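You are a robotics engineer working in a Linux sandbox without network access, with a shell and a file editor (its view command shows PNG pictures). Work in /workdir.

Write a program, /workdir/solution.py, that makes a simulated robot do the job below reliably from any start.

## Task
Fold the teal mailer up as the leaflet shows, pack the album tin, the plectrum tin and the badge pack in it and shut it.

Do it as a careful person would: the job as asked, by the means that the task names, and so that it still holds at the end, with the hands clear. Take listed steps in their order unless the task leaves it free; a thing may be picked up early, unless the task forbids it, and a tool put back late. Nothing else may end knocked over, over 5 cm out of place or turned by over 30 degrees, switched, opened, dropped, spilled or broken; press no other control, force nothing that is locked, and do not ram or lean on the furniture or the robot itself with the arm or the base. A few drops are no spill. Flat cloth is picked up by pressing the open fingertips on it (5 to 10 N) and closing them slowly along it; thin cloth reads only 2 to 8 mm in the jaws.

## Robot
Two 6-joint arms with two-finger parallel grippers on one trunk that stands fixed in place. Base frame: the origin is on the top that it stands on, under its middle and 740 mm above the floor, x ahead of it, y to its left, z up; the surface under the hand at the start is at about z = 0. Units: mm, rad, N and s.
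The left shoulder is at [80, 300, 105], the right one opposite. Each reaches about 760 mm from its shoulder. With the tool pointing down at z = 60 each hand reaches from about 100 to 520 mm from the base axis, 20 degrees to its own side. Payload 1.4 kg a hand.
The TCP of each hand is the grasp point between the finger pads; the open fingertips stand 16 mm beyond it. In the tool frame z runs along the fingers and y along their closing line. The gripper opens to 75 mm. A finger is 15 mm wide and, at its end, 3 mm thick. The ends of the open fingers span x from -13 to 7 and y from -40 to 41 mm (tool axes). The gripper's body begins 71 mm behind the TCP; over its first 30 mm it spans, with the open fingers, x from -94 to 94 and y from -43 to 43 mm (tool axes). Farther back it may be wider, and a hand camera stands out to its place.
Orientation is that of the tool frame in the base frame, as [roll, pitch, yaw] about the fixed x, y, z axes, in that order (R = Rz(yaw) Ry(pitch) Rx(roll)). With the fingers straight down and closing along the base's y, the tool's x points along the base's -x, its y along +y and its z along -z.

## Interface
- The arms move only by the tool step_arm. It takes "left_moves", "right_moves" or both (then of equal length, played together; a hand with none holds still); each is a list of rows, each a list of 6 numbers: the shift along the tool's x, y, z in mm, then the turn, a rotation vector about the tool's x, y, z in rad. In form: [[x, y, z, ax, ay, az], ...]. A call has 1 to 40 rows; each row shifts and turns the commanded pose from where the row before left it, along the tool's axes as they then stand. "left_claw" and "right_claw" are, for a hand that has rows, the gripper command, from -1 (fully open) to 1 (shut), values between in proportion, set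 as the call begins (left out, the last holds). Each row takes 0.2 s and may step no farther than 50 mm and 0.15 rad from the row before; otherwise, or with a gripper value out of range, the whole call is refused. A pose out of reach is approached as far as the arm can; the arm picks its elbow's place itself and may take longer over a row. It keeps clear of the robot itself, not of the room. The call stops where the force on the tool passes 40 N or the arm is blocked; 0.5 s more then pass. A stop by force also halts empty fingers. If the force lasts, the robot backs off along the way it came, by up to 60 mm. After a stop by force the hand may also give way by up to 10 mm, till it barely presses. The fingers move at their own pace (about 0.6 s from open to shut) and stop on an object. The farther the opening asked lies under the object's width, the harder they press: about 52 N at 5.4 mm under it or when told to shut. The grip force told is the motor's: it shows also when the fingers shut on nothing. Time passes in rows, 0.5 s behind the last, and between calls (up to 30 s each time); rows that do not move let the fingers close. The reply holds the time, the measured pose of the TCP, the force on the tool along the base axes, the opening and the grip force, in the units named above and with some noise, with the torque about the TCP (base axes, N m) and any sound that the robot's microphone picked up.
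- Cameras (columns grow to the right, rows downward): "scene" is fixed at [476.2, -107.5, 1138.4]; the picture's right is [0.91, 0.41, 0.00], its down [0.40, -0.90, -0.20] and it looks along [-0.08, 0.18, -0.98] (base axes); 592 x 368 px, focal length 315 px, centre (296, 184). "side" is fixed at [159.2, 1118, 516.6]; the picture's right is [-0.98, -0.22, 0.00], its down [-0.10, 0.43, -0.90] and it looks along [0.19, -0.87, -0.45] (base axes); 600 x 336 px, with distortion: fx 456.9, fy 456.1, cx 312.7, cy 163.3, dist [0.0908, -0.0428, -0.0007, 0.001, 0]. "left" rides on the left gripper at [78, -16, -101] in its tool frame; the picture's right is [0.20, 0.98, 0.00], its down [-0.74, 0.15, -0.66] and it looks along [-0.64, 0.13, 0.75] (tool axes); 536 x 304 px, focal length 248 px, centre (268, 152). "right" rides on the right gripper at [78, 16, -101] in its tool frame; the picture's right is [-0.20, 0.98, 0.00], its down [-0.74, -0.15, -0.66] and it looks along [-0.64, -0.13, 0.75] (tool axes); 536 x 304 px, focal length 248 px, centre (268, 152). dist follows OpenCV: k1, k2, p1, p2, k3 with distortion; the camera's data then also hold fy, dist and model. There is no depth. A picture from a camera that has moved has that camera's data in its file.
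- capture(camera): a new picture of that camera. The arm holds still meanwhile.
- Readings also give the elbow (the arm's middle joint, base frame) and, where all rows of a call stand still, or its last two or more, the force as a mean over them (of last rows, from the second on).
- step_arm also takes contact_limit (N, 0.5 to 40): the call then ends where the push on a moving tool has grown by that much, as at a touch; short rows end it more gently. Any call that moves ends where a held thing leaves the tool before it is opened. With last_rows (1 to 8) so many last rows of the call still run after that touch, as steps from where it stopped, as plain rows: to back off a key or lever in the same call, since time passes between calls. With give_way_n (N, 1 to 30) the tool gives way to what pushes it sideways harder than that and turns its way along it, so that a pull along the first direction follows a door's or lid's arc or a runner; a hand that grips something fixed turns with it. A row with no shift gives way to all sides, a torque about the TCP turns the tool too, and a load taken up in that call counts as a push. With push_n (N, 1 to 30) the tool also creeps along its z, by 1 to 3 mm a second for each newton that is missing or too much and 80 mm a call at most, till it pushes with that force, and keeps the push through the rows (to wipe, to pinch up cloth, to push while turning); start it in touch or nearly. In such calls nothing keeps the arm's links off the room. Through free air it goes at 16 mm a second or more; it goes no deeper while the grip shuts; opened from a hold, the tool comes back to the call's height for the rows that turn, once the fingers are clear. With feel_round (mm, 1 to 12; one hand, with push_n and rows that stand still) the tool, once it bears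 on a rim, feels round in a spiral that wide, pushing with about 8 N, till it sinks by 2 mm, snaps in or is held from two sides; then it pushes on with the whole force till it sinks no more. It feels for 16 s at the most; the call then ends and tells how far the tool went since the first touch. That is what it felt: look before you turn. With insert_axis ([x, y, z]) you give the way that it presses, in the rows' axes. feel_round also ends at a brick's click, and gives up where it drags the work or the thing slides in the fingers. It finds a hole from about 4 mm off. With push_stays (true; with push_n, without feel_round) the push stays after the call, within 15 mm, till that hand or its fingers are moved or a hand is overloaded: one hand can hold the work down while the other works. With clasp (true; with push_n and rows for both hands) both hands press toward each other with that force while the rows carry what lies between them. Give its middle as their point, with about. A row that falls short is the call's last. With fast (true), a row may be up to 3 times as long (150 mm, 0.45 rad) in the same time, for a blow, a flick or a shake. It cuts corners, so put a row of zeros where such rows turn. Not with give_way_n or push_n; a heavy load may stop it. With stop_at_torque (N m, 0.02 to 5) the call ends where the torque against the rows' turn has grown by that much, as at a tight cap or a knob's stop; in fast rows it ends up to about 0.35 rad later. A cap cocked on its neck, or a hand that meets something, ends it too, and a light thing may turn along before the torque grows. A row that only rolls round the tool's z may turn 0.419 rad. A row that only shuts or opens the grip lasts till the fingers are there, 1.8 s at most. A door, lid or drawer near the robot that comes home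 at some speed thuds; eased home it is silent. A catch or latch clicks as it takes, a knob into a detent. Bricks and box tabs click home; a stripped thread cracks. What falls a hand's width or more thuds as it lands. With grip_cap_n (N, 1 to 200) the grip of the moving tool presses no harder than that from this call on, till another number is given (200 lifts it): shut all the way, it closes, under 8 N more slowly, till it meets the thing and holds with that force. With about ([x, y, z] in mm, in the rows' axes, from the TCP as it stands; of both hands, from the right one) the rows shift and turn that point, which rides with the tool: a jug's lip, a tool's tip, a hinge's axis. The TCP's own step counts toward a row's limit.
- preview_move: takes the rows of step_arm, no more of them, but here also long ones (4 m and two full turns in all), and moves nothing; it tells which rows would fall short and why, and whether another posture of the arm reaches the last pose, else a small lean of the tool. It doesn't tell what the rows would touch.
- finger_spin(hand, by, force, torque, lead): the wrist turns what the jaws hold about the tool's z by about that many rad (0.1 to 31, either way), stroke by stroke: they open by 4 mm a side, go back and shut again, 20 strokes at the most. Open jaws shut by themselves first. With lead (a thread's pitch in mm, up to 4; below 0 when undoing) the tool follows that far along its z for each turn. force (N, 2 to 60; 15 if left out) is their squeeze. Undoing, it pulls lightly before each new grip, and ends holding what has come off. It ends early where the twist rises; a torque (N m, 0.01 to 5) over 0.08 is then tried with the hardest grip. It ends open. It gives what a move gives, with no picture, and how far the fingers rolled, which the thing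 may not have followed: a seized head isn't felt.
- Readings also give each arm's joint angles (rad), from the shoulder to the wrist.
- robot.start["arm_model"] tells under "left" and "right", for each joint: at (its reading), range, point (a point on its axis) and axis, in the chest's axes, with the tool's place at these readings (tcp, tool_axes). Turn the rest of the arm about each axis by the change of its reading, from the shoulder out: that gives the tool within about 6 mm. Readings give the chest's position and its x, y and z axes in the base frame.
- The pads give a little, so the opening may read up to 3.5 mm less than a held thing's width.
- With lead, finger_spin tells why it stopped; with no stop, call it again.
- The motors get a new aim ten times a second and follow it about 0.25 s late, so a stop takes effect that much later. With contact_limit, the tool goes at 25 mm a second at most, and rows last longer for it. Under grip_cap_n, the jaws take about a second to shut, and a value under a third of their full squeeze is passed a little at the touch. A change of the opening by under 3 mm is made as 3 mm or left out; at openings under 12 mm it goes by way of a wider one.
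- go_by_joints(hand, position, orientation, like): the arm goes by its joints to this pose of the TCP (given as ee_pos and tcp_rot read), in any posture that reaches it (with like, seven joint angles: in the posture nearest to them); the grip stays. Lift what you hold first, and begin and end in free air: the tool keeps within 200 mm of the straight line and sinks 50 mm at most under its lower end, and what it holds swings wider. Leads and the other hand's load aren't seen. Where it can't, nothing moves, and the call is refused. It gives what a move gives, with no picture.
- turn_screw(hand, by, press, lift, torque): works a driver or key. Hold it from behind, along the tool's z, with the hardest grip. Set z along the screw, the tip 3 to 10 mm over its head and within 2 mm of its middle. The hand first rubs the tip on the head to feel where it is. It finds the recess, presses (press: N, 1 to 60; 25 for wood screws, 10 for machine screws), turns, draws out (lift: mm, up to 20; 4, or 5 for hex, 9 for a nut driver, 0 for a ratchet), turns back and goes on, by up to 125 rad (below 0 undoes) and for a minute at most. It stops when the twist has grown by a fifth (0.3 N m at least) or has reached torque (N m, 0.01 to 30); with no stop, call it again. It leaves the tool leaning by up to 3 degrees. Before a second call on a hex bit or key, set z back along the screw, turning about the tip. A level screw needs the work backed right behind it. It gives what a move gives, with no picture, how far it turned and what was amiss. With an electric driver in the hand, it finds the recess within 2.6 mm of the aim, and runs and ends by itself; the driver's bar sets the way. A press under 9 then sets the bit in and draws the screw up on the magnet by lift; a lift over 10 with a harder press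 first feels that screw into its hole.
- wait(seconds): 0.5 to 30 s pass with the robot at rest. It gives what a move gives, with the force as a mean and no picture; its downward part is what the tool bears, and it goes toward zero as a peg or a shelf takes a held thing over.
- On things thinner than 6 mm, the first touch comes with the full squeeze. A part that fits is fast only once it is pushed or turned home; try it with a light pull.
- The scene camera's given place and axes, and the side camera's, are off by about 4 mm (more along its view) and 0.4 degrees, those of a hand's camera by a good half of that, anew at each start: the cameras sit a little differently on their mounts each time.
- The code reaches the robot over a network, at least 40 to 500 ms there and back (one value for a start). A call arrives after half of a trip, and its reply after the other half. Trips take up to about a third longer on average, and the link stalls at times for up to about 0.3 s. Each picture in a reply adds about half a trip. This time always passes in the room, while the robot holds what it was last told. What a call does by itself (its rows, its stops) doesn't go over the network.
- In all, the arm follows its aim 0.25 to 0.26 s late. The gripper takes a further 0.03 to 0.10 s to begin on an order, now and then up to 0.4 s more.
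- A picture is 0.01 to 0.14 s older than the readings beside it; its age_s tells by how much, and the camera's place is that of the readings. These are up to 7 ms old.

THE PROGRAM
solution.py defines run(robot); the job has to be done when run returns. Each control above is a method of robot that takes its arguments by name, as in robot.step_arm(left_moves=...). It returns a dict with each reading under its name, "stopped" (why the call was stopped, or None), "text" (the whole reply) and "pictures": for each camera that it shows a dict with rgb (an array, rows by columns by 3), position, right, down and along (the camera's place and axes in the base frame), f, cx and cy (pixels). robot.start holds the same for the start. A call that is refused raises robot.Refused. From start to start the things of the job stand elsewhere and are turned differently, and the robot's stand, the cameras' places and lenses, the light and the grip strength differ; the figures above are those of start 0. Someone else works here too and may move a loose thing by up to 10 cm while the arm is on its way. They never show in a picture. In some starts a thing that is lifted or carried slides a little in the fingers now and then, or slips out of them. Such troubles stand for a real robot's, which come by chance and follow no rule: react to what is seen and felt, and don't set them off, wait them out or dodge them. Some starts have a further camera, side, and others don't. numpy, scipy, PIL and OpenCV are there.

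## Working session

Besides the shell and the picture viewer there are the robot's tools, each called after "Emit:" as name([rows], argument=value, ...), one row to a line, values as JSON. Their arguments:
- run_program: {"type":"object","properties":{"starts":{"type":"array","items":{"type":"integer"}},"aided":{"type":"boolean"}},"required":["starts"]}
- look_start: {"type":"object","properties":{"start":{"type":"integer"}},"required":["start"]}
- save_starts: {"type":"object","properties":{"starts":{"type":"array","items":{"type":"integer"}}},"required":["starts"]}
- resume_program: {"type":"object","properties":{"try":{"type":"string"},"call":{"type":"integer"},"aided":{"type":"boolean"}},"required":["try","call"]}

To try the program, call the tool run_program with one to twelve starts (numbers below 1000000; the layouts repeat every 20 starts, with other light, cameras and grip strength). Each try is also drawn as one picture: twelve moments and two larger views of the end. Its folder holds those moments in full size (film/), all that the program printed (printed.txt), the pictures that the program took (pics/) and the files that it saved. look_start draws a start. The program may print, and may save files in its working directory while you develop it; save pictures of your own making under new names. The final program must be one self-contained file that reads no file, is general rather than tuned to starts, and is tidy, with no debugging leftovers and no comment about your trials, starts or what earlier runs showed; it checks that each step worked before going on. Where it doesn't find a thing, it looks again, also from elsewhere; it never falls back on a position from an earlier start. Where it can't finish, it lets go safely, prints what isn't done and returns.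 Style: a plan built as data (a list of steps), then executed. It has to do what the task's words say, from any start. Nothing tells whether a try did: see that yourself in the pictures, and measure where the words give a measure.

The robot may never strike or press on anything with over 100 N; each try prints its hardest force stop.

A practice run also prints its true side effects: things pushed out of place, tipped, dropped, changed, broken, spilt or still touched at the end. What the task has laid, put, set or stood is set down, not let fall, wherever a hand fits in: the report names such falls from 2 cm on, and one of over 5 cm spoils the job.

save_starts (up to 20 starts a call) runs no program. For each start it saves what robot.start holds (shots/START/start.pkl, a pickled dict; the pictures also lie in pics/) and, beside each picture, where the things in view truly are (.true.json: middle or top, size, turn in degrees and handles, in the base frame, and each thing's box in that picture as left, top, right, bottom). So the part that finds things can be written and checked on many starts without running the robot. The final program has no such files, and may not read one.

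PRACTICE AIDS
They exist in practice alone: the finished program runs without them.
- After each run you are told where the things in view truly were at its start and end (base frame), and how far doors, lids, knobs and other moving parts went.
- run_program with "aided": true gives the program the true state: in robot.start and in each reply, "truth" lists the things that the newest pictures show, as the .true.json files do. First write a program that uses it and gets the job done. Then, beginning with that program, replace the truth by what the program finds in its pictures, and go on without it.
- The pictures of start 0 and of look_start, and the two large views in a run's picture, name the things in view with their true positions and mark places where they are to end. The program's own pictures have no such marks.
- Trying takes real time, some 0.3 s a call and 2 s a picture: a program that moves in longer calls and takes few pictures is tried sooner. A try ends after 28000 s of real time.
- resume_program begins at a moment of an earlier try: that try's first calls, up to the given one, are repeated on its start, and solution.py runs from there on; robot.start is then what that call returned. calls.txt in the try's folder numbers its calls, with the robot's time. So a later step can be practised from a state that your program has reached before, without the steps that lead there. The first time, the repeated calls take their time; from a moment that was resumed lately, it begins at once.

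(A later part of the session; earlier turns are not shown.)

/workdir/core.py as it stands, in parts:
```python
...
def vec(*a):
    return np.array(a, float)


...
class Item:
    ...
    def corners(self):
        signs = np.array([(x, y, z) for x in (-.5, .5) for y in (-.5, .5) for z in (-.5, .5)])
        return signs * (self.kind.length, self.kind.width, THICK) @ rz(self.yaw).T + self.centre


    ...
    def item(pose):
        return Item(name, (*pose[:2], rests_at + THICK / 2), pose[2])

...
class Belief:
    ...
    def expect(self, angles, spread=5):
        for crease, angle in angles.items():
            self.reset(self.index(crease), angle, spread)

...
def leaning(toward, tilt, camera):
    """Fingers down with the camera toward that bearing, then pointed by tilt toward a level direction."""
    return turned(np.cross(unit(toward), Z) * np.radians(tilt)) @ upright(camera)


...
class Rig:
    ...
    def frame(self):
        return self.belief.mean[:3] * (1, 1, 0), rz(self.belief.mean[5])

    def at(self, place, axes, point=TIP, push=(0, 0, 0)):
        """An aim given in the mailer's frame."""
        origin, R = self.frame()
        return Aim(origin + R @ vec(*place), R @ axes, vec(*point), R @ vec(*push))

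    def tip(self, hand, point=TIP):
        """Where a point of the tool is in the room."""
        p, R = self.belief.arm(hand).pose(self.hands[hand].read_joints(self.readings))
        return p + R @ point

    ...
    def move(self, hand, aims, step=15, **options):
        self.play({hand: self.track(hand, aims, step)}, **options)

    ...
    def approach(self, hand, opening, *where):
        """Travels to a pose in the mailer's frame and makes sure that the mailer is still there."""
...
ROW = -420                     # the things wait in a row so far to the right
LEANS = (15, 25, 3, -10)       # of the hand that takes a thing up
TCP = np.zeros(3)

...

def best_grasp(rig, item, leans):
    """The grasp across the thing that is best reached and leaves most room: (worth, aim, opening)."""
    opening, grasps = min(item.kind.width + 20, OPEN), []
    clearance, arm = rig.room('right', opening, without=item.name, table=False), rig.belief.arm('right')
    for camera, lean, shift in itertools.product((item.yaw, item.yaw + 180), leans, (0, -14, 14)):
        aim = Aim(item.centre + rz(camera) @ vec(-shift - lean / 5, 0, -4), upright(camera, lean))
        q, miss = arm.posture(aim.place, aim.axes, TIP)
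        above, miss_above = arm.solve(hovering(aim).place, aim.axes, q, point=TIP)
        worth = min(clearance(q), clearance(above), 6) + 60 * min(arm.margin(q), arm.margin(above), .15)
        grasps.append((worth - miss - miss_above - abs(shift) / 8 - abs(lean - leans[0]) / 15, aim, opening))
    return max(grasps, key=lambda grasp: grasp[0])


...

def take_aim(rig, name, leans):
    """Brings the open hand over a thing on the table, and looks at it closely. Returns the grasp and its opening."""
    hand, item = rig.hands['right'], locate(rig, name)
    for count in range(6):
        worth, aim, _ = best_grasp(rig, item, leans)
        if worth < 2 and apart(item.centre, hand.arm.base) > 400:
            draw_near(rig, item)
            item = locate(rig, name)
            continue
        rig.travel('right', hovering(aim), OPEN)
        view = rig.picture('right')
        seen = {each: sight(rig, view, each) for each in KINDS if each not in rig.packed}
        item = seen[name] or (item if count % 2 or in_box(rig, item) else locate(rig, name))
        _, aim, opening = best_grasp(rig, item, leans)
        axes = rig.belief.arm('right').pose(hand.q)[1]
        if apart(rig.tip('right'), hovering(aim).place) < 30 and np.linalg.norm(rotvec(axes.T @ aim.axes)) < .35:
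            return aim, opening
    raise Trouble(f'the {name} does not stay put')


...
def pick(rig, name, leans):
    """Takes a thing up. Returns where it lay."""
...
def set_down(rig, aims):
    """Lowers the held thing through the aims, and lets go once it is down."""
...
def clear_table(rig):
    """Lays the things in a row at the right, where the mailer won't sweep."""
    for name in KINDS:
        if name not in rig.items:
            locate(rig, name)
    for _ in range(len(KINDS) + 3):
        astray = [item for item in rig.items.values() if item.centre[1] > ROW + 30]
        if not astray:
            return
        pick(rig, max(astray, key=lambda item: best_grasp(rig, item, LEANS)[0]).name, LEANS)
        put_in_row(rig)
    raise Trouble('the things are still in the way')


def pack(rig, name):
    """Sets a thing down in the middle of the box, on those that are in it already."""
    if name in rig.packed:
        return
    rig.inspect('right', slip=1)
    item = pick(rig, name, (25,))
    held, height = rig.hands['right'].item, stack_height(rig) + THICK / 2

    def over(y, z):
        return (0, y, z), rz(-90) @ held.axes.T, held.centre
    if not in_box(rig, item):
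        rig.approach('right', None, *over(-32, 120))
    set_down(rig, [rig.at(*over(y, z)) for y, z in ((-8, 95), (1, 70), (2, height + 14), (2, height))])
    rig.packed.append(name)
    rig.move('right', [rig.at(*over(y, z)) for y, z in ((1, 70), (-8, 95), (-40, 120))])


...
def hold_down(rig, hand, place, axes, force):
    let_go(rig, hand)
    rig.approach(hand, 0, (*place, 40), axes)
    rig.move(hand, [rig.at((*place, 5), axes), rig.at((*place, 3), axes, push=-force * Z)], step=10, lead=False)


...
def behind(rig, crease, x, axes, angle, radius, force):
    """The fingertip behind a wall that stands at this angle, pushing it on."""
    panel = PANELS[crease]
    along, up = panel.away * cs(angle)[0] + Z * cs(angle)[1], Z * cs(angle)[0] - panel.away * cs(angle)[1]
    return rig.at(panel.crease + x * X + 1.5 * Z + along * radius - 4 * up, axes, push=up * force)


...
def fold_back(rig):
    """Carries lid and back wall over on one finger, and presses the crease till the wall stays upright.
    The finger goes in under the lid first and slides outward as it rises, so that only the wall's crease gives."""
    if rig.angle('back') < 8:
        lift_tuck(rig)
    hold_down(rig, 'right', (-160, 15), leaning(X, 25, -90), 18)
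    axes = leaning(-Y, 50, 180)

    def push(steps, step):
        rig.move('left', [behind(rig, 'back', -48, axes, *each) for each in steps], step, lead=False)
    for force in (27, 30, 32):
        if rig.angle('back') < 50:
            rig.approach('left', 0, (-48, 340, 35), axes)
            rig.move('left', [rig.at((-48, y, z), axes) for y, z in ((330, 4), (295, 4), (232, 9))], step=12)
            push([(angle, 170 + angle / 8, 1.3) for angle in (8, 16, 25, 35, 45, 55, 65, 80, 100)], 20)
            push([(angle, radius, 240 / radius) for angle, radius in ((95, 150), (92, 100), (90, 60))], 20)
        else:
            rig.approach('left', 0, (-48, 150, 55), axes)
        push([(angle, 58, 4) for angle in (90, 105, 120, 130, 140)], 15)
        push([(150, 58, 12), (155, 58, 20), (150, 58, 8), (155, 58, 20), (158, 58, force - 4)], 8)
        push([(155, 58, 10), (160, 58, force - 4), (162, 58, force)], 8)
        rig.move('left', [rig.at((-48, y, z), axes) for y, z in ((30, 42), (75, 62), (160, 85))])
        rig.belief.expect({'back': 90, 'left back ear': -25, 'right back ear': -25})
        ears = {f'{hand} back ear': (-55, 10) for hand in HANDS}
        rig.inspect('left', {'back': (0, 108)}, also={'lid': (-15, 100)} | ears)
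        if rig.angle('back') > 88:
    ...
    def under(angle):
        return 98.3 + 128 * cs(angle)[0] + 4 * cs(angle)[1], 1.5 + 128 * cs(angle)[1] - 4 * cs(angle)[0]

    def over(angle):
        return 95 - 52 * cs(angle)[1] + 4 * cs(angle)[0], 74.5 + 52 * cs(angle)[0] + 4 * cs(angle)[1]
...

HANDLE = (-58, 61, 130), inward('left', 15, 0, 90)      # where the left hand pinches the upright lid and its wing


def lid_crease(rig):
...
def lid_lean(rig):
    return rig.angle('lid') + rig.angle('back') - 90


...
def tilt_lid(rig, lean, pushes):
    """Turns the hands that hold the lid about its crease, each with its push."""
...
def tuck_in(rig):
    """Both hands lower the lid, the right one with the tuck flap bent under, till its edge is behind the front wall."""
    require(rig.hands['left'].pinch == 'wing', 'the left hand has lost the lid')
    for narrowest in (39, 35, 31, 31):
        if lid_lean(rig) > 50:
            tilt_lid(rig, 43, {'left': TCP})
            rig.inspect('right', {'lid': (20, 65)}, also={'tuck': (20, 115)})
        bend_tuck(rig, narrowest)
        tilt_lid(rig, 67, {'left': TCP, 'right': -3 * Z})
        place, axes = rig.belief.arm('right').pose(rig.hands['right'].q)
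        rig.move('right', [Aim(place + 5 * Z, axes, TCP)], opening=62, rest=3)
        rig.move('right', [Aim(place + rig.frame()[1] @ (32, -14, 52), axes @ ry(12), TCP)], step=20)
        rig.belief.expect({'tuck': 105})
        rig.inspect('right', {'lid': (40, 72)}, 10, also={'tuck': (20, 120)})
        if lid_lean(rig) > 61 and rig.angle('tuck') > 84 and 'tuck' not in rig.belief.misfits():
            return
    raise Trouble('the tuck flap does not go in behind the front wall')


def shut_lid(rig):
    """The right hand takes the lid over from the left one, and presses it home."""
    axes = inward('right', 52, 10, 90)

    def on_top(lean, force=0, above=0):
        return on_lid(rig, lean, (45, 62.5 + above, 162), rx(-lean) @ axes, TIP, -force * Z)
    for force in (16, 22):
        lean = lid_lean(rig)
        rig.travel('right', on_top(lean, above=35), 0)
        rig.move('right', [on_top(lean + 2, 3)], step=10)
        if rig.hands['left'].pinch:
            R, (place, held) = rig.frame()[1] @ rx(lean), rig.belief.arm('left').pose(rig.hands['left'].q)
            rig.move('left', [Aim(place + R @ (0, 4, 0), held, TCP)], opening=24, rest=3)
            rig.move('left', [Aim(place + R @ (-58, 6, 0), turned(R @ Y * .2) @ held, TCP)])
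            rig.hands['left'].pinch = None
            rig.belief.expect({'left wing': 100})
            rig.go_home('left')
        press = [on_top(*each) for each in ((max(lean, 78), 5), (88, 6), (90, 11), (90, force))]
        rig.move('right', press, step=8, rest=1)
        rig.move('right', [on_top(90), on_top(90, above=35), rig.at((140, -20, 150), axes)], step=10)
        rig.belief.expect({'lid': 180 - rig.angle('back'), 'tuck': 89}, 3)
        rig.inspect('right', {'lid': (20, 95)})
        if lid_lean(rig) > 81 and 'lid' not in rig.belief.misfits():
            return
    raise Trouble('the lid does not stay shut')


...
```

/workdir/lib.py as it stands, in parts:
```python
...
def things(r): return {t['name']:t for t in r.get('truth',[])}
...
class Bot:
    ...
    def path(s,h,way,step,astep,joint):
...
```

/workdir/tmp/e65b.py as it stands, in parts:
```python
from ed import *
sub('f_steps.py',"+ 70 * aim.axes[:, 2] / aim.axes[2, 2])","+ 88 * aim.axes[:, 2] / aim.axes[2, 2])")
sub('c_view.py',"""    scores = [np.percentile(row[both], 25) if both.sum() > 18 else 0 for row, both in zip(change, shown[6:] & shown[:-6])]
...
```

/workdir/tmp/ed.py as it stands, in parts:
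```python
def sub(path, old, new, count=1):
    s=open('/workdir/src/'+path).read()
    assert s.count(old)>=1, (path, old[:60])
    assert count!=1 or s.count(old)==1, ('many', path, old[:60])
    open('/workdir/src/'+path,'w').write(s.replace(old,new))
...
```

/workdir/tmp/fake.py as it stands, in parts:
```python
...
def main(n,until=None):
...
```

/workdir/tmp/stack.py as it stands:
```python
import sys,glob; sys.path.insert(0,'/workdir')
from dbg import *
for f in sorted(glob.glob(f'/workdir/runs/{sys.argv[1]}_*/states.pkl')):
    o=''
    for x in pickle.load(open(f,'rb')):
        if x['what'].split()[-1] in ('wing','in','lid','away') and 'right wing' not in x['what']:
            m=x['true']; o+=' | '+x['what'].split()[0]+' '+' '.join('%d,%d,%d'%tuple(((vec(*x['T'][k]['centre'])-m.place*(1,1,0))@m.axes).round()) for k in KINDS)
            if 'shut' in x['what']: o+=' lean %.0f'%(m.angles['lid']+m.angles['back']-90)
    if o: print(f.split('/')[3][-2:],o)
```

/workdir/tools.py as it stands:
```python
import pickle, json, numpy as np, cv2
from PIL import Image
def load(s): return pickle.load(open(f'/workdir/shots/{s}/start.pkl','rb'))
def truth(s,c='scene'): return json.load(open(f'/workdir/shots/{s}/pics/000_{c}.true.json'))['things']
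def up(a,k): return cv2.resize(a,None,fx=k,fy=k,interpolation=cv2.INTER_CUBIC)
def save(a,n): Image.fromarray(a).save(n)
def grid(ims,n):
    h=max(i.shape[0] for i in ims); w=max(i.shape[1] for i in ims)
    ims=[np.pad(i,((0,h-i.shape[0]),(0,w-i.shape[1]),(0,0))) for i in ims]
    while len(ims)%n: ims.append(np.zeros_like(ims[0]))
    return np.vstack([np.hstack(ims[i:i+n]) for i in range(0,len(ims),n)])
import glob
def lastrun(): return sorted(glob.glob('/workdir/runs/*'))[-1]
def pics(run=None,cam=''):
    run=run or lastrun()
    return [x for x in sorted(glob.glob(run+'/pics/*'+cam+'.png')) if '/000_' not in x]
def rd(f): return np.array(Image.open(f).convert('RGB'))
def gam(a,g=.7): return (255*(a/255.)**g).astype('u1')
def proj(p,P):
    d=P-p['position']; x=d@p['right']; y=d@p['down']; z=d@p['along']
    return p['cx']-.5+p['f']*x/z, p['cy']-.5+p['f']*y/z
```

```bash
cd /workdir; cat tmp/fake.py; cd tmp; cat > e66.py <<'E'
from ed import *
# hands keep their distance from the trunk when the mailer lies near it
sub('f_steps.py',"""    hold_down(rig, 'right', (-160, 15), leaning(X, 25, -90), 18)
    axes = leaning(-Y, 50, 180)
""","""    x = np.interp(rig.frame()[0][0], [315, 345], [-18, -48])      # so that the right wrist clears the trunk
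    hold_down(rig, 'right', (x - 112, 15), leaning(X, 25, -90), 18)
    axes = leaning(-Y, 50, 180)
""")
sub('f_steps.py',"behind(rig, 'back', -48, axes","behind(rig, 'back', x, axes")
sub('f_steps.py',"(-48, 340, 35)","(x, 340, 35)")
sub('f_steps.py',"(-48, y, z)","(x, y, z)",2)
sub('f_steps.py',"(-48, 150, 55)","(x, 150, 55)")
# grasps
sub('f_steps.py',"""LEANS = (15, 25, 3, -10)       # of the hand that takes a thing up
""","""# Grasps as (lean of the hand, shift along the thing), the best first; the last keeps the hand clear of the lid.
ANY_GRASP = list(itertools.product((15, 25, 3, -10), (0, -14, 14)))
PACKING_GRASP = [(25, -14)]
""")
sub('f_steps.py',"def best_grasp(rig, item, leans):","def best_grasp(rig, item, styles):")
sub('f_steps.py',"for camera, lean, shift in itertools.product((item.yaw, item.yaw + 180), leans, (0, -14, 14)):","for camera, (lean, shift) in itertools.product((item.yaw, item.yaw + 180), styles):")
sub('f_steps.py',"""        grasps.append((worth - miss - miss_above - abs(shift) / 8 - abs(lean - leans[0]) / 15, aim, opening))""",
"""        worth -= miss + miss_above + abs(lean - styles[0][0]) / 15 + abs(shift - styles[0][1]) / 8
        grasps.append((worth, aim, opening))""")
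s=open('/workdir/src/f_steps.py').read()
s=s.replace("name, leans)","name, styles)").replace("item, leans)","item, styles)").replace("item, LEANS)[0]).name, LEANS)","item, ANY_GRASP)[0]).name, ANY_GRASP)").replace("pick(rig, name, (25,))","pick(rig, name, PACKING_GRASP)")
open('/workdir/src/f_steps.py','w').write(s)
sub('f_steps.py','''"""Sets a thing down in the middle of the box, on those that are in it already."""''','''"""Sets a thing down on those that are in the box already, toward the back: the tuck flap needs the front."""''')
sub('f_steps.py',"""        rig.approach('right', None, *over(-32, 120))
    set_down(rig, [rig.at(*over(y, z)) for y, z in ((-8, 95), (1, 70), (2, height + 14), (2, height))])
    rig.packed.append(name)
    rig.move('right', [rig.at(*over(y, z)) for y, z in ((1, 70), (-8, 95), (-40, 120))])
""","""        rig.approach('right', None, *over(-22, 120))
    way = (-2, 95), (3, 70), (5, height + 14), (9, height + 3), (13, height + 1), (13, height)
    set_down(rig, [rig.at(*over(y, z)) for y, z in way])
    rig.packed.append(name)
    rig.move('right', [rig.at(*over(y, z)) for y, z in ((11, 70), (4, 95), (-26, 120))])
""")
# tuck: let go of the flap while its edge is still above the packed things
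sub('f_steps.py','''"""Both hands lower the lid, the right one with the tuck flap bent under, till its edge is behind the front wall."""''',
'''"""Both hands lower the lid, the right one with the tuck flap bent under. It lets the flap spring out
    when its edge is behind the front wall but still above the packed things."""''')
sub('f_steps.py',"tilt_lid(rig, 67, {'left': TCP, 'right': -3 * Z})","tilt_lid(rig, 63, {'left': TCP, 'right': -3 * Z})")
sub('f_steps.py',"""        rig.belief.expect({'tuck': 105})
""","""        tilt_lid(rig, 67, {'left': TCP})
        rig.belief.expect({'tuck': 105})
""")
sub('f_steps.py','''"""The right hand takes the lid over from the left one, and presses it home."""''','''"""The right hand takes the lid over from the left one, and presses it home: the finger feels how far it goes."""''')
sub('f_steps.py',"    for force in (16, 22):\n        lean = lid_lean(rig)","    for force in (16, 22, 27):\n        lean = lid_lean(rig)")
sub('f_steps.py',"""        rig.move('right', press, step=8, rest=1)
""","""        rig.move('right', press, step=8, rest=1)
        home = rig.tip('right')[2] < BOX_TOP + 1
""")
sub('f_steps.py',"        if lid_lean(rig) > 81 and 'lid'","        if home and lid_lean(rig) > 81 and 'lid'")
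sub('f_steps.py',"""pinches the upright lid and its wing
""","""pinches the upright lid and its wing
BOX_TOP = 76
""")
E
python e66.py; cd ..; python build.py; awk 'length>120' core.py; grep -n "leans\|LEANS" core.py; grep -h 'shut_lid.*F\[[^]]*,1[0-9]\]' runs/06[34]_*/log.txt | awk '{print $3,$5}' | tr '\n' ' '
```

```text
"""kinematic dry run with a rendered mailer: catches code errors, reach and room problems"""
import sys,os; sys.path.insert(0,'/workdir'); os.makedirs('/tmp/dry',exist_ok=True); os.chdir('/tmp/dry')
if os.path.exists('log.txt'): os.remove('log.txt')
import dev, core
from dbg import *
from tools import load,truth
class Fake:
    def go_by_joints(s,**k): return dict(s.S)
    class Refused(Exception): pass
    def __init__(s,n):
        s.start=load(n); s.S=dict(s.start); s.arm={h:Arm(s.S['arm_model'][h],vec(0,0,105)) for h in HANDS}; s.q={h:np.array(s.S[h+'_joint angles'])[JOINTS] for h in HANDS}
        s.pose={h:(np.array(s.S[h+'_ee_pos']),Rotation.from_euler('xyz',s.S[h+'_tcp_rot']).as_matrix()) for h in HANDS}; s.T={t['name']:t for t in truth(n)}; s.t=0; s.worst=0
    def capture(s,camera): return {'pictures':{camera:s.start['pictures'][camera]}}
    def step_arm(s,**k):
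        rig=dev.SPY.rig
        for h in HANDS:
            for r in k.get(h+'_moves',[]):
                assert np.linalg.norm(r[:3])<=50 and np.linalg.norm(r[3:])<=.15
                p,R=s.pose[h]; s.pose[h]=(p+R@r[:3],R@turned(r[3:])); s.q[h],e=s.arm[h].solve(*s.pose[h],s.q[h])
            if h+'_moves' in k:
                H=rig.hands[h]; m=min(s.arm[h].margin(q) for q in H.trail[-len(k[h+'_moves']):])
                if m<.06: dev.SPY.log('   MARGIN',h,round(m,2),np.minimum(H.q-H.arm.range[:,0],H.arm.range[:,1]-H.q).round(2))
                s.S[h+'_joint angles']=list(np.insert(H.q,2,0)); s.S[h+'_ee_pos']=s.pose[h][0]; s.n=len(k[h+'_moves'])
            if h+'_claw' in k:
                w=37.5*(1-k[h+'_claw']); near=[i for i in rig.items.values() if apart(i.centre,s.pose[h][0])<40]
                s.S[h+'_gripper_width']=max(w,near[0].kind.width if near else 5.7 if 'wing' in dev.SPY.where() else 2.3)
        s.t+=.2*s.n+.5; s.S.update(t=s.t,text='t: 1\nheard: click, click' if k.get('grip_cap_n')==8 else 't: 1'); return dict(s.S)
def main(n,until=None):
    F=Fake(n); m=true_mailer(truth(n)); st={'n':0}
    def search(B,view,reach,turn):
        if turn==180: B.lay(m.place,m.yaw,3)
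    def absorb(B,views,watch): B.tally[:]=50; B.cov=np.diag(np.minimum(np.diag(B.cov),1)); return True
    items={k:Item(k,F.T[k]['centre'],F.T[k]['yaw']) for k in KINDS if k in F.T}
    for k,p in zip(KINDS,((330,-330),(450,-300),(400,-200))): items.setdefault(k,Item(k,(*p,8),30))
    rel=core.set_down
    def release(rig,aims):
        H=rig.hands['right']; items[H.item[0]]=Item(H.item[0],(*aims[-1].place[:2],8),0); rel(rig,aims)
    def draw_near(rig,item):
        dn(rig,item); items[item.name]=Item(item.name,item.centre-100*unit((item.centre-rig.hands['right'].arm.base)*(1,1,0)),item.yaw)
    dn=core.draw_near; core.draw_near=draw_near
    Belief.search=search; Belief.absorb=absorb; core.spot=lambda v,name,z=0:copy.copy(items[name]); core.set_down=release
    dev.go(F,until=until); core.set_down=rel; core.draw_near=dn
if __name__=='__main__':
    for n in sys.argv[2:]: main(int(n),sys.argv[1] or None)
1401:    """How awkward it is to push along a way on the table, and the hand's axes for it. The hand leans out when far,
1825:    """An aim given for the lid standing upright, as it is when the lid leans that far forward."""
1861:    leans = range(5, 41, 5)
1862:    rig.move_both({'left': [handle(lean) for lean in leans], 'right': [at_wing(112, lean) for lean in leans]}, step=25)
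r[51,-34,71] F[1,0,19] r[44,-30,74] F[0,3,16] r[50,-34,70] F[1,-0,16] r[54,-32,69] F[1,0,18] r[50,-38,71] F[2,-0,17] r[51,-31,72] F[-0,1,18] r[54,-35,71] F[1,2,18] r[52,-33,71] F[2,0,18] 
```

```bash
cd /workdir; cat > tmp/fake8.py <<'E'
import sys; sys.path.insert(0,'/workdir/tmp')
import fake,core
from dbg import *
x=float(sys.argv[2]); core.workplace=lambda rig: vec(x,float(sys.argv[3]),0)
fake.main(int(sys.argv[1]))
E
for a in "8 320 -48" "14 342 -55"; do python tmp/fake8.py $a | tail -3; grep -E '!!|TIGHT|NEAR|MARGIN|END' /tmp/dry/log.txt | cut -c1-150 | awk '$1>100' | head -24; done; grep -A12 'pack the album' /tmp/dry/log.txt | cut -c1-110
```

```text
377 
114    TIGHT left {'other': -63, 'floor': 35} [295. -65.  55.]
153 fold_back  l[-23,232,9] e[-0,-0,0] F[0,0,0] NEAR:lJ5-leaf8 
157 fold_back  l[-23,7,27] e[-0,0,-0] F[0,0,0] GAP-6 NEAR:lcam-rpalm5 
158 fold_back  l[-23,5,23] e[-0,-0,0] F[0,0,0] GAP-0 NEAR:lcam-rpalm3 
159 fold_back  l[-23,160,85] e[0,-0,-0] F[0,0,0] NEAR:lcam-rpalm4 
164 pinch_front>approach>travel  r[-116,9,140] e[0,-0,-0] F[1,-0,0] NEAR:rJ5-pole4 
188 sweep_finger  l[-56,64,25] e[0,0,0] F[-0,0,0] NEAR:lpalm-leaf5 
200    TIGHT left {'other': 7, 'front': 28} [241.  13. 118.]
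217    MARGIN right 0.05 [2.6 1.7 1.3 0.1 0.7 0.3]
256    TIGHT right {'other': 6, 'front': 33} [254. -97. 119.]
296    TIGHT right {'other': -54, 'front': 36} [282. -42. 130.]
377 ## END t=574 cpu=27 

398 
136    TIGHT left {'other': -64, 'floor': 35} [317. -72.  54.]
179 fold_back  l[-45,7,27] e[0,0,0] F[0,-1,1] GAP-6 NEAR:lcam-rpalm5 
180 fold_back  l[-45,5,23] e[0,-0,0] F[0,-1,1] GAP2 NEAR:lcam-rpalm3 
181 fold_back  l[-45,160,85] e[-0,-0,0] F[0,-1,1] NEAR:lcam-rpalm4 
210 sweep_finger  l[-56,64,25] e[0,0,0] F[1,0,1] NEAR:lpalm-leaf3 
222    TIGHT left {'other': 7, 'front': 28} [241.  35. 118.]
278    TIGHT right {'other': 6, 'front': 33} [254. -75. 119.]
318    TIGHT right {'other': -54, 'front': 36} [282. -20. 130.]
398 ## END t=601 cpu=29 
310 ## pack the album tin t=450  13:52
314 pick>take_aim>travel  r[400,-97,89] e[-0,0,-0] F[0,-1,-1] w75.0/0 
316 pick  r[400,-49,4] e[0,-0,0] F[0,-1,-1] w75.0/0 
317 pick>grip  r[400,-49,4] e[0,-0,0] F[0,-1,-1] w56.0/0 
318 pick  r[400,-49,46] e[0,0,-0] F[0,-1,-1] 
318    TIGHT right {'other': -54, 'front': 36} [282. -20. 130.]
319 approach>travel>go_home>travel  l[-463,-55,150] e[-0,-0,-0] F[1,0,1] w75.0/0 
320 approach>travel  r[0,-31,116] e[0,-0,0] F[0,-1,-1] 
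323 set_down  r[0,4,7] e[-0,-0,0] F[0,-1,-1] 
324 set_down>grip  r[0,4,7] e[-0,-0,0] F[0,-1,-1] w68.0/0 
325 pack  r[0,-35,116] e[-0,0,0] F[0,-1,-1] 
325 ## pack the plectrum tin t=475  13:52
329 pick>take_aim>travel  r[400,113,89] e[-0,0,0] F[0,-1,-1] w75.0/0 
```

```bash
cd /workdir; cp solution.py tmp/solution_065.py; cp tmp/stub.py solution.py; cat solution.py; rm -rf tmp/src_066; cp -r src tmp/src_066
```

```text
import sys; sys.path.insert(0,'/workdir')
import dev
def run(robot): dev.go(robot,src='063_',tries=3)
```

Emit:
run_program(starts=[68,61,70,69,72,73,74,75,76,77,78,79], aided=true)

```text
start 68: the program ran to its end; ended at 609 s after 352 calls; force stops 0; side effects: none; picture: runs/066_start68/film.png
truly, at the start (base frame, mm): teal mailer middle [257.0, 158.0, 2.0], turned 8.0 degrees; album tin middle [126.0, -158.0, 8.0], turned 173.0 degrees; teal mailer inside top [257.0, 162.0, 3.0], turned 8.0 degrees; plectrum tin middle [274.0, -218.0, 8.0], turned 149.0 degrees; badge pack middle [250.0, -64.0, 8.0], turned -37.0 degrees; teal mailer right outer wall middle [391.0, 176.0, 2.0], turned to -0.0 degrees (shut 90.0, open 0.0); teal mailer right back ear middle [365.0, 267.0, 2.0], turned to 0.0 degrees (shut 90.0, open 0.0); teal mailer right wall top middle [431.0, 181.0, 2.0], turned to 0.0 degrees (shut 90.0, open 0.0); teal mailer right inner wall middle [470.0, 187.0, 2.0], turned to 0.0 degrees (shut 90.0, open 0.0); teal mailer right front ear middle [390.0, 81.0, 2.0], turned to -0.0 degrees (shut 90.0, open 0.0); teal mailer right lid wing middle [345.0, 361.0, 2.0], turned to 0.0 degrees (shut 90.0, open 0.0); teal mailer back wall middle [244.0, 252.0, 2.0], turned to -0.0 degrees (shut 90.0, open 0.0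); teal mailer front wall middle [270.0, 63.0, 2.0], turned to 0.0 degrees (shut 90.0, open 0.0); teal mailer lid middle [232.0, 345.0, 2.0], turned to -0.0 degrees (shut 90.0, open 0.0); teal mailer left back ear middle [124.0, 235.0, 2.0], turned to 0.0 degrees (shut 90.0, open 0.0); teal mailer tuck flap middle [220.0, 435.0, 2.0], turned to -0.0 degrees (shut 90.0, open 0.0)
truly, at the end (base frame, mm): teal mailer middle [319.0, -49.0, 2.0], turned -91.0 degrees; album tin middle [219.0, -370.0, 8.0], turned 179.0 degrees; teal mailer inside top [323.0, -49.0, 3.0], turned -91.0 degrees; plectrum tin middle [361.0, -423.0, 8.0], turned 179.0 degrees; badge pack middle [457.0, -424.0, 8.0], turned -1.0 degrees; mailer leaflet middle [487.0, 555.0, 133.0], turned -88.0 degrees; teal mailer right lid wing middle [377.0, -164.0, 132.0], turned to 1.0 degrees (shut 90.0, open 0.0); teal mailer right wall top middle [317.0, -144.0, 75.0], turned to 80.1 degrees (shut 90.0, open 0.0); teal mailer right outer wall middle [317.0, -147.0, 38.0], turned to 89.7 degrees (shut 90.0, open 0.0); teal mailer right front ear middle [284.0, -143.0, 37.0], turned to 89.5 degrees (shut 90.0, open 0.0); teal mailer right inner wall middle [317.0, -140.0, 40.0], turned to 99.2 degrees (shut 90.0, open 0.0); teal mailer right back ear middle [350.0, -144.0, 37.0], turned to 89.5 degrees (shut 90.0, open 0.0); teal mailer left lid wing middle [385.0, 64.0, 132.0], turned to -4.4 degrees (shut 90.0, open 0.0); teal mailer left wall top middle [321.0, 47.0, 75.0], turned to 80.0 degrees (shut 90.0, open 0.0); teal mailer left front ear middle [288.0, 47.0, 37.0], turned to 89.5 degrees (shut 90.0, open 0.0); teal mailer left outer wall middle [322.0, 50.0, 38.0], turned to 89.7 degrees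 (shut 90.0, open 0.0)
truly, parts that move: teal mailer right outer wall turns from 90 (shut) to 0 (open) degrees: -0 at the start, -0 to 90.3 on the way, 89.7 at the end; teal mailer right back ear turns from 90 (shut) to 0 (open) degrees: 0 at the start, -37.4 to 171.7 on the way, 89.5 at the end; teal mailer right wall top turns from 90 (shut) to 0 (open) degrees: 0 at the start, 0 to 96.9 on the way, 80.1 at the end; teal mailer right inner wall turns from 90 (shut) to 0 (open) degrees: 0 at the start, 0 to 110.8 on the way, 99.2 at the end; teal mailer right front ear turns from 90 (shut) to 0 (open) degrees: -0 at the start, -39.2 to 166.3 on the way, 89.5 at the end; teal mailer right lid wing turns from 90 (shut) to 0 (open) degrees: 0 at the start, 0 to 1.1 on the way, 1 at the end; teal mailer back wall turns from 90 (shut) to 0 (open) degrees: -0 at the start, -0 to 151.4 on the way, 89 at the end; teal mailer front wall turns from 90 (shut) to 0 (open) degrees: 0 at the start, 0 to 150.6 on the way, 88.9 at the end
!340 there is no room for the right hand.
!346 there is no room for the right hand.
!352 there is no room for the right hand.
FAILED pack the album tin
352 F=89 B=89 T=18 lFE=90 lBE=90 lWg=-4 lO=90 lW=80 lI=99 rFE=90 rBE=90 rO=90 rW=80 rI=99 @319,-49,0,-91

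start 61: the program ran to its end; ended at 933 s after 473 calls; force stops 0; side effects: none; picture: runs/066_start61/film.png
truly, at the start (base frame, mm): teal mailer middle [294.0, 111.0, 2.0], turned 75.0 degrees; album tin middle [399.0, -215.0, 8.0], turned 30.0 degrees; teal mailer inside top [290.0, 112.0, 3.0], turned 75.0 degrees; plectrum tin middle [449.0, -325.0, 8.0], turned 87.0 degrees; badge pack middle [525.0, -218.0, 8.0], turned 129.0 degrees; teal mailer right inner wall middle [348.0, 318.0, 2.0], turned to 0.0 degrees (shut 90.0, open 0.0); teal mailer right wall top middle [338.0, 280.0, 2.0], turned to 0.0 degrees (shut 90.0, open 0.0); teal mailer right outer wall middle [328.0, 241.0, 2.0], turned to -0.0 degrees (shut 90.0, open 0.0); teal mailer right front ear middle [416.0, 204.0, 2.0], turned to -0.0 degrees (shut 90.0, open 0.0); teal mailer right back ear middle [233.0, 252.0, 2.0], turned to 0.0 degrees (shut 90.0, open 0.0); teal mailer front wall middle [386.0, 87.0, 2.0], turned to 0.0 degrees (shut 90.0, open 0.0); teal mailer back wall middle [201.0, 135.0, 2.0], turned to -0.0 degrees (shut 90.0, open 0.0); teal mailer left inner wall middle [240.0, -96.0, 2.0], turned to 0.0 degrees (shut 90.0, open 0.0); teal mailer right lid wing middle [140.0, 269.0, 2.0], turned to 0.0 degrees (shut 90.0, open 0.0); teal mailer left front ear middle [354.0, -30.0, 2.0], turned to -0.0 degrees (shut 90.0, open 0.0); teal mailer left wall top middle [250.0, -58.0, 2.0], turned to 0.0 degrees (shut 90.0, open 0.0)
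truly, at the end (base frame, mm): teal mailer middle [340.0, -14.0, 2.0], turned -86.0 degrees; album tin middle [349.0, -15.0, 11.0], turned 4.0 degrees; teal mailer inside top [344.0, -14.0, 3.0], turned -86.0 degrees; plectrum tin middle [349.0, -14.0, 27.0], turned 5.0 degrees; badge pack middle [350.0, -14.0, 43.0], turned -175.0 degrees; teal mailer right wall top middle [347.0, -109.0, 75.0], turned to 80.0 degrees (shut 90.0, open 0.0); teal mailer right front ear middle [314.0, -112.0, 37.0], turned to 89.5 degrees (shut 90.0, open 0.0); teal mailer right outer wall middle [347.0, -113.0, 38.0], turned to 89.7 degrees (shut 90.0, open 0.0); teal mailer right inner wall middle [347.0, -106.0, 40.0], turned to 99.4 degrees (shut 90.0, open 0.0); teal mailer right lid wing middle [348.0, -102.0, 45.0], turned to 89.2 degrees (shut 90.0, open 0.0); mailer leaflet middle [629.0, 505.0, 133.0], turned -90.0 degrees; teal mailer right back ear middle [379.0, -107.0, 36.0], turned to 89.5 degrees (shut 90.0, open 0.0); teal mailer left wall top middle [334.0, 80.0, 75.0], turned to 80.3 degrees (shut 90.0, open 0.0); teal mailer left outer wall middle [334.0, 84.0, 38.0], turned to 89.7 degrees (shut 90.0, open 0.0); teal mailer left front ear middle [301.0, 78.0, 37.0], turned to 89.5 degrees (shut 90.0, open 0.0); teal mailer left inner wall middle [334.0, 77.0, 40.0], turned to 99.1 degrees (shut 90.0, open 0.0)
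truly, parts that move: teal mailer right inner wall turns from 90 (shut) to 0 (open) degrees: 0 at the start, -0.1 to 113.2 on the way, 99.4 at the end; teal mailer right wall top turns from 90 (shut) to 0 (open) degrees: 0 at the start, 0 to 96.9 on the way, 80 at the end; teal mailer right outer wall turns from 90 (shut) to 0 (open) degrees: -0 at the start, -0 to 90.3 on the way, 89.7 at the end; teal mailer right front ear turns from 90 (shut) to 0 (open) degrees: -0 at the start, -35.6 to 166.8 on the way, 89.5 at the end; teal mailer right back ear turns from 90 (shut) to 0 (open) degrees: 0 at the start, -43.8 to 171.8 on the way, 89.5 at the end; teal mailer front wall turns from 90 (shut) to 0 (open) degrees: 0 at the start, 0 to 149.7 on the way, 89.3 at the end; teal mailer back wall turns from 90 (shut) to 0 (open) degrees: -0 at the start, -0 to 153.1 on the way, 91 at the end; teal mailer left inner wall turns from 90 (shut) to 0 (open) degrees: 0 at the start, -0.1 to 106.2 on the way, 99.1 at the end

473 F=89 B=91 L=91 T=88 lFE=90 lBE=90 lWg=103 lO=90 lW=80 lI=99 rFE=90 rBE=90 rWg=89 rO=90 rW=80 rI=99 @340,-14,0,-86

start 70: the program ran to its end; ended at 753 s after 421 calls; force stops 0; side effects: none; picture: runs/066_start70/film.png
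truly, at the start (base frame, mm): teal mailer middle [328.0, 80.0, 2.0], turned 20.0 degrees; album tin middle [518.0, -331.0, 8.0], turned 165.0 degrees; teal mailer inside top [327.0, 84.0, 3.0], turned 20.0 degrees; plectrum tin middle [285.0, -162.0, 8.0], turned 111.0 degrees; badge pack middle [577.0, -73.0, 8.0], turned 48.0 degrees; teal mailer right lid wing middle [372.0, 297.0, 2.0], turned to 0.0 degrees (shut 90.0, open 0.0); teal mailer right back ear middle [411.0, 209.0, 2.0], turned to 0.0 degrees (shut 90.0, open 0.0); teal mailer lid middle [265.0, 258.0, 2.0], turned to -0.0 degrees (shut 90.0, open 0.0); teal mailer back wall middle [296.0, 170.0, 2.0], turned to -0.0 degrees (shut 90.0, open 0.0); teal mailer tuck flap middle [234.0, 343.0, 2.0], turned to -0.0 degrees (shut 90.0, open 0.0); teal mailer right outer wall middle [455.0, 125.0, 2.0], turned to -0.0 degrees (shut 90.0, open 0.0); teal mailer right wall top middle [493.0, 139.0, 2.0], turned to 0.0 degrees (shut 90.0, open 0.0); teal mailer right inner wall middle [530.0, 152.0, 2.0], turned to 0.0 degrees (shut 90.0, open 0.0); mailer leaflet middle [629.0, 455.0, 133.0], turned -90.0 degrees; teal mailer left lid wing middle [157.0, 220.0, 2.0], turned to 0.0 degrees (shut 90.0, open 0.0); teal mailer left back ear middle [182.0, 128.0, 2.0], turned to 0.0 degrees (shut 90.0, open 0.0)
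truly, at the end (base frame, mm): teal mailer middle [328.0, -32.0, 2.0], turned -87.0 degrees; album tin middle [336.0, -33.0, 11.0], turned -177.0 degrees; teal mailer inside top [332.0, -32.0, 3.0], turned -87.0 degrees; plectrum tin middle [338.0, -33.0, 27.0], turned 4.0 degrees; badge pack middle [338.0, -32.0, 43.0], turned 4.0 degrees; teal mailer right wall top middle [332.0, -127.0, 75.0], turned to 80.1 degrees (shut 90.0, open 0.0); teal mailer right front ear middle [300.0, -129.0, 37.0], turned to 89.5 degrees (shut 90.0, open 0.0); teal mailer right outer wall middle [333.0, -130.0, 38.0], turned to 89.7 degrees (shut 90.0, open 0.0); teal mailer right inner wall middle [332.0, -123.0, 40.0], turned to 99.3 degrees (shut 90.0, open 0.0); teal mailer right lid wing middle [334.0, -119.0, 45.0], turned to 89.2 degrees (shut 90.0, open 0.0); teal mailer right back ear middle [364.0, -126.0, 36.0], turned to 89.5 degrees (shut 90.0, open 0.0); mailer leaflet middle [629.0, 455.0, 133.0], turned -90.0 degrees; bench video light middle [296.0, 760.0, 257.0], turned 54.0 degrees; teal mailer left wall top middle [324.0, 63.0, 75.0], turned to 81.8 degrees (shut 90.0, open 0.0); teal mailer left outer wall middle [324.0, 66.0, 38.0], turned to 89.7 degrees (shut 90.0, open 0.0); teal mailer left front ear middle [291.0, 62.0, 37.0], turned to 89.5 degrees (shut 90.0, open 0.0)
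truly, parts that move: teal mailer right lid wing turns from 90 (shut) to 0 (open) degrees: 0 at the start, 0 to 110.2 on the way, 89.2 at the end; teal mailer right back ear turns from 90 (shut) to 0 (open) degrees: 0 at the start, -36 to 171.8 on the way, 89.5 at the end; teal mailer lid turns from 90 (shut) to 0 (open) degrees: -0 at the start, -1.5 to 91.3 on the way, 91.3 at the end; teal mailer back wall turns from 90 (shut) to 0 (open) degrees: -0 at the start, -0 to 151 on the way, 91 at the end; teal mailer tuck flap turns from 90 (shut) to 0 (open) degrees: -0 at the start, -0 to 126.1 on the way, 88.4 at the end; teal mailer right outer wall turns from 90 (shut) to 0 (open) degrees: -0 at the start, -0 to 90.3 on the way, 89.7 at the end; teal mailer right wall top turns from 90 (shut) to 0 (open) degrees: 0 at the start, 0 to 97.3 on the way, 80.1 at the end; teal mailer right inner wall turns from 90 (shut) to 0 (open) degrees: 0 at the start, 0 to 110.9 on the way, 99.3 at the end

421 F=89 B=91 L=91 T=88 lFE=90 lBE=90 lWg=103 lO=90 lW=82 lI=98 rFE=90 rBE=90 rWg=89 rO=90 rW=80 rI=99 @328,-32,0,-87

start 69: the program ran to its end; ended at 924 s after 427 calls; force stops 0; side effects: none; picture: runs/066_start69/film.png
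truly, at the start (base frame, mm): teal mailer middle [393.0, 31.0, 2.0], turned -4.0 degrees; album tin middle [478.0, -208.0, 8.0], turned 162.0 degrees; teal mailer inside top [393.0, 35.0, 3.0], turned -4.0 degrees; plectrum tin middle [409.0, -322.0, 8.0], turned 169.0 degrees; badge pack middle [220.0, -146.0, 8.0], turned 78.0 degrees; teal mailer tuck flap middle [410.0, 310.0, 2.0], turned to -0.0 degrees (shut 90.0, open 0.0); teal mailer lid middle [404.0, 220.0, 2.0], turned to -0.0 degrees (shut 90.0, open 0.0); teal mailer left lid wing middle [290.0, 227.0, 2.0], turned to 0.0 degrees (shut 90.0, open 0.0); teal mailer right lid wing middle [518.0, 213.0, 2.0], turned to 0.0 degrees (shut 90.0, open 0.0); teal mailer back wall middle [399.0, 127.0, 2.0], turned to -0.0 degrees (shut 90.0, open 0.0); teal mailer left back ear middle [277.0, 133.0, 2.0], turned to 0.0 degrees (shut 90.0, open 0.0); teal mailer right back ear middle [520.0, 118.0, 2.0], turned to 0.0 degrees (shut 90.0, open 0.0); teal mailer front wall middle [387.0, -64.0, 2.0], turned to 0.0 degrees (shut 90.0, open 0.0); teal mailer right front ear middle [508.0, -70.0, 2.0], turned to -0.0 degrees (shut 90.0, open 0.0); teal mailer left front ear middle [266.0, -55.0, 2.0], turned to -0.0 degrees (shut 90.0, open 0.0); mailer leaflet middle [629.0, 505.0, 133.0], turned -90.0 degrees
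truly, at the end (base frame, mm): teal mailer middle [324.0, -27.0, 2.0], turned -90.0 degrees; album tin middle [331.0, -28.0, 11.0], turned -180.0 degrees; teal mailer inside top [328.0, -27.0, 3.0], turned -90.0 degrees; plectrum tin middle [335.0, -27.0, 27.0], turned -179.0 degrees; badge pack middle [332.0, -28.0, 43.0], turned 1.0 degrees; teal mailer right wall top middle [324.0, -122.0, 75.0], turned to 80.7 degrees (shut 90.0, open 0.0); teal mailer right front ear middle [291.0, -122.0, 37.0], turned to 89.5 degrees (shut 90.0, open 0.0); teal mailer right outer wall middle [324.0, -125.0, 38.0], turned to 89.7 degrees (shut 90.0, open 0.0); teal mailer right inner wall middle [324.0, -118.0, 40.0], turned to 98.6 degrees (shut 90.0, open 0.0); teal mailer right lid wing middle [325.0, -114.0, 45.0], turned to 89.2 degrees (shut 90.0, open 0.0); teal mailer right back ear middle [356.0, -122.0, 36.0], turned to 89.5 degrees (shut 90.0, open 0.0); mailer leaflet middle [629.0, 505.0, 133.0], turned -90.0 degrees; teal mailer left wall top middle [323.0, 68.0, 75.0], turned to 80.6 degrees (shut 90.0, open 0.0); teal mailer left outer wall middle [323.0, 72.0, 38.0], turned to 89.7 degrees (shut 90.0, open 0.0); teal mailer left front ear middle [291.0, 68.0, 37.0], turned to 89.5 degrees (shut 90.0, open 0.0); teal mailer left inner wall middle [323.0, 65.0, 40.0], turned to 98.7 degrees (shut 90.0, open 0.0)
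truly, parts that move: teal mailer tuck flap turns from 90 (shut) to 0 (open) degrees: -0 at the start, -0 to 122.7 on the way, 88.4 at the end; teal mailer lid turns from 90 (shut) to 0 (open) degrees: -0 at the start, -2.7 to 91.3 on the way, 91.3 at the end; teal mailer left lid wing turns from 90 (shut) to 0 (open) degrees: 0 at the start, -6.3 to 172 on the way, 103.2 at the end; teal mailer right lid wing turns from 90 (shut) to 0 (open) degrees: 0 at the start, 0 to 109 on the way, 89.2 at the end; teal mailer back wall turns from 90 (shut) to 0 (open) degrees: -0 at the start, -0.1 to 151.7 on the way, 91 at the end; teal mailer left back ear turns from 90 (shut) to 0 (open) degrees: 0 at the start, -38.5 to 172 on the way, 89.5 at the end; teal mailer right back ear turns from 90 (shut) to 0 (open) degrees: 0 at the start, -38.5 to 171.9 on the way, 89.5 at the end; teal mailer front wall turns from 90 (shut) to 0 (open) degrees: 0 at the start, 0 to 151.4 on the way, 89.3 at the end

427 F=89 B=91 L=91 T=88 lFE=90 lBE=90 lWg=103 lO=90 lW=81 lI=99 rFE=90 rBE=90 rWg=89 rO=90 rW=81 rI=99 @324,-27,0,-90

start 72: the program ran to its end; ended at 1000 s after 507 calls; force stops 1, the hardest at 40 N; side effects: none; picture: runs/066_start72/film.png
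truly, at the start (base frame, mm): teal mailer middle [218.0, 58.0, 2.0], turned -3.0 degrees; album tin middle [245.0, -298.0, 8.0], turned -18.0 degrees; teal mailer inside top [218.0, 62.0, 3.0], turned -3.0 degrees; plectrum tin middle [413.0, -234.0, 8.0], turned 92.0 degrees; badge pack middle [429.0, -117.0, 8.0], turned 34.0 degrees; teal mailer right lid wing middle [342.0, 240.0, 2.0], turned to 0.0 degrees (shut 90.0, open 0.0); teal mailer right back ear middle [344.0, 145.0, 2.0], turned to 0.0 degrees (shut 90.0, open 0.0); teal mailer tuck flap middle [233.0, 337.0, 2.0], turned to -0.0 degrees (shut 90.0, open 0.0); teal mailer lid middle [228.0, 247.0, 2.0], turned to -0.0 degrees (shut 90.0, open 0.0); mailer leaflet middle [629.0, 405.0, 133.0], turned -90.0 degrees; teal mailer back wall middle [223.0, 153.0, 2.0], turned to -0.0 degrees (shut 90.0, open 0.0); teal mailer right wall top middle [392.0, 48.0, 2.0], turned to 0.0 degrees (shut 90.0, open 0.0); teal mailer right outer wall middle [352.0, 50.0, 2.0], turned to -0.0 degrees (shut 90.0, open 0.0); teal mailer right inner wall middle [431.0, 46.0, 2.0], turned to 0.0 degrees (shut 90.0, open 0.0); teal mailer right front ear middle [334.0, -43.0, 2.0], turned to -0.0 degrees (shut 90.0, open 0.0); teal mailer left lid wing middle [114.0, 253.0, 2.0], turned to 0.0 degrees (shut 90.0, open 0.0)
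truly, at the end (base frame, mm): teal mailer middle [339.0, -27.0, 2.0], turned -87.0 degrees; album tin middle [347.0, -27.0, 11.0], turned 3.0 degrees; teal mailer inside top [343.0, -27.0, 3.0], turned -87.0 degrees; plectrum tin middle [349.0, -27.0, 27.0], turned 3.0 degrees; badge pack middle [351.0, -28.0, 43.0], turned 2.0 degrees; bench video light middle [296.0, 710.0, 257.0], turned 54.0 degrees; teal mailer right wall top middle [344.0, -122.0, 75.0], turned to 80.4 degrees (shut 90.0, open 0.0); teal mailer right front ear middle [311.0, -124.0, 37.0], turned to 89.5 degrees (shut 90.0, open 0.0); teal mailer right outer wall middle [344.0, -126.0, 38.0], turned to 89.7 degrees (shut 90.0, open 0.0); teal mailer right inner wall middle [344.0, -119.0, 40.0], turned to 98.9 degrees (shut 90.0, open 0.0); teal mailer right lid wing middle [345.0, -115.0, 45.0], turned to 89.2 degrees (shut 90.0, open 0.0); teal mailer right back ear middle [376.0, -121.0, 36.0], turned to 89.5 degrees (shut 90.0, open 0.0); mailer leaflet middle [629.0, 405.0, 133.0], turned -90.0 degrees; teal mailer left wall top middle [335.0, 68.0, 75.0], turned to 80.7 degrees (shut 90.0, open 0.0); teal mailer left outer wall middle [334.0, 71.0, 38.0], turned to 89.7 degrees (shut 90.0, open 0.0); teal mailer left front ear middle [302.0, 66.0, 37.0], turned to 89.5 degrees (shut 90.0, open 0.0)
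truly, parts that move: teal mailer right lid wing turns from 90 (shut) to 0 (open) degrees: 0 at the start, 0 to 111.9 on the way, 89.2 at the end; teal mailer right back ear turns from 90 (shut) to 0 (open) degrees: 0 at the start, -68.9 to 172 on the way, 89.5 at the end; teal mailer tuck flap turns from 90 (shut) to 0 (open) degrees: -0 at the start, -0 to 123 on the way, 88.4 at the end; teal mailer lid turns from 90 (shut) to 0 (open) degrees: -0 at the start, -14.2 to 91.3 on the way, 91.3 at the end; teal mailer back wall turns from 90 (shut) to 0 (open) degrees: -0 at the start, -0 to 160.2 on the way, 91 at the end; teal mailer right wall top turns from 90 (shut) to 0 (open) degrees: 0 at the start, 0 to 95.6 on the way, 80.4 at the end; teal mailer right outer wall turns from 90 (shut) to 0 (open) degrees: -0 at the start, -0 to 90.3 on the way, 89.7 at the end; teal mailer right inner wall turns from 90 (shut) to 0 (open) degrees: 0 at the start, -0.1 to 106.9 on the way, 98.9 at the end

507 F=89 B=91 L=91 T=88 lFE=90 lBE=90 lWg=103 lO=90 lW=81 lI=99 rFE=90 rBE=90 rWg=89 rO=90 rW=80 rI=99 @339,-27,0,-87

start 73: the program ran to its end; ended at 917 s after 484 calls; force stops 0; side effects: none; picture: runs/066_start73/film.png
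truly, at the start (base frame, mm): teal mailer middle [221.0, 106.0, 2.0], turned -137.0 degrees; album tin middle [172.0, -215.0, 8.0], turned 159.0 degrees; teal mailer inside top [224.0, 103.0, 3.0], turned -137.0 degrees; plectrum tin middle [321.0, -294.0, 8.0], turned -130.0 degrees; badge pack middle [573.0, -65.0, 8.0], turned 34.0 degrees; teal mailer left inner wall middle [378.0, 251.0, 2.0], turned to 0.0 degrees (shut 90.0, open 0.0); teal mailer left wall top middle [350.0, 225.0, 2.0], turned to 0.0 degrees (shut 90.0, open 0.0); teal mailer left outer wall middle [320.0, 198.0, 2.0], turned to -0.0 degrees (shut 90.0, open 0.0); teal mailer left front ear middle [246.0, 258.0, 2.0], turned to -0.0 degrees (shut 90.0, open 0.0); teal mailer left back ear middle [374.0, 119.0, 2.0], turned to 0.0 degrees (shut 90.0, open 0.0); teal mailer tuck flap middle [411.0, -99.0, 2.0], turned to -0.0 degrees (shut 90.0, open 0.0); teal mailer right lid wing middle [266.0, -110.0, 2.0], turned to 0.0 degrees (shut 90.0, open 0.0); teal mailer left lid wing middle [434.0, 45.0, 2.0], turned to 0.0 degrees (shut 90.0, open 0.0); teal mailer lid middle [350.0, -33.0, 2.0], turned to -0.0 degrees (shut 90.0, open 0.0); teal mailer front wall middle [157.0, 176.0, 2.0], turned to 0.0 degrees (shut 90.0, open 0.0); teal mailer back wall middle [286.0, 36.0, 2.0], turned to -0.0 degrees (shut 90.0, open 0.0)
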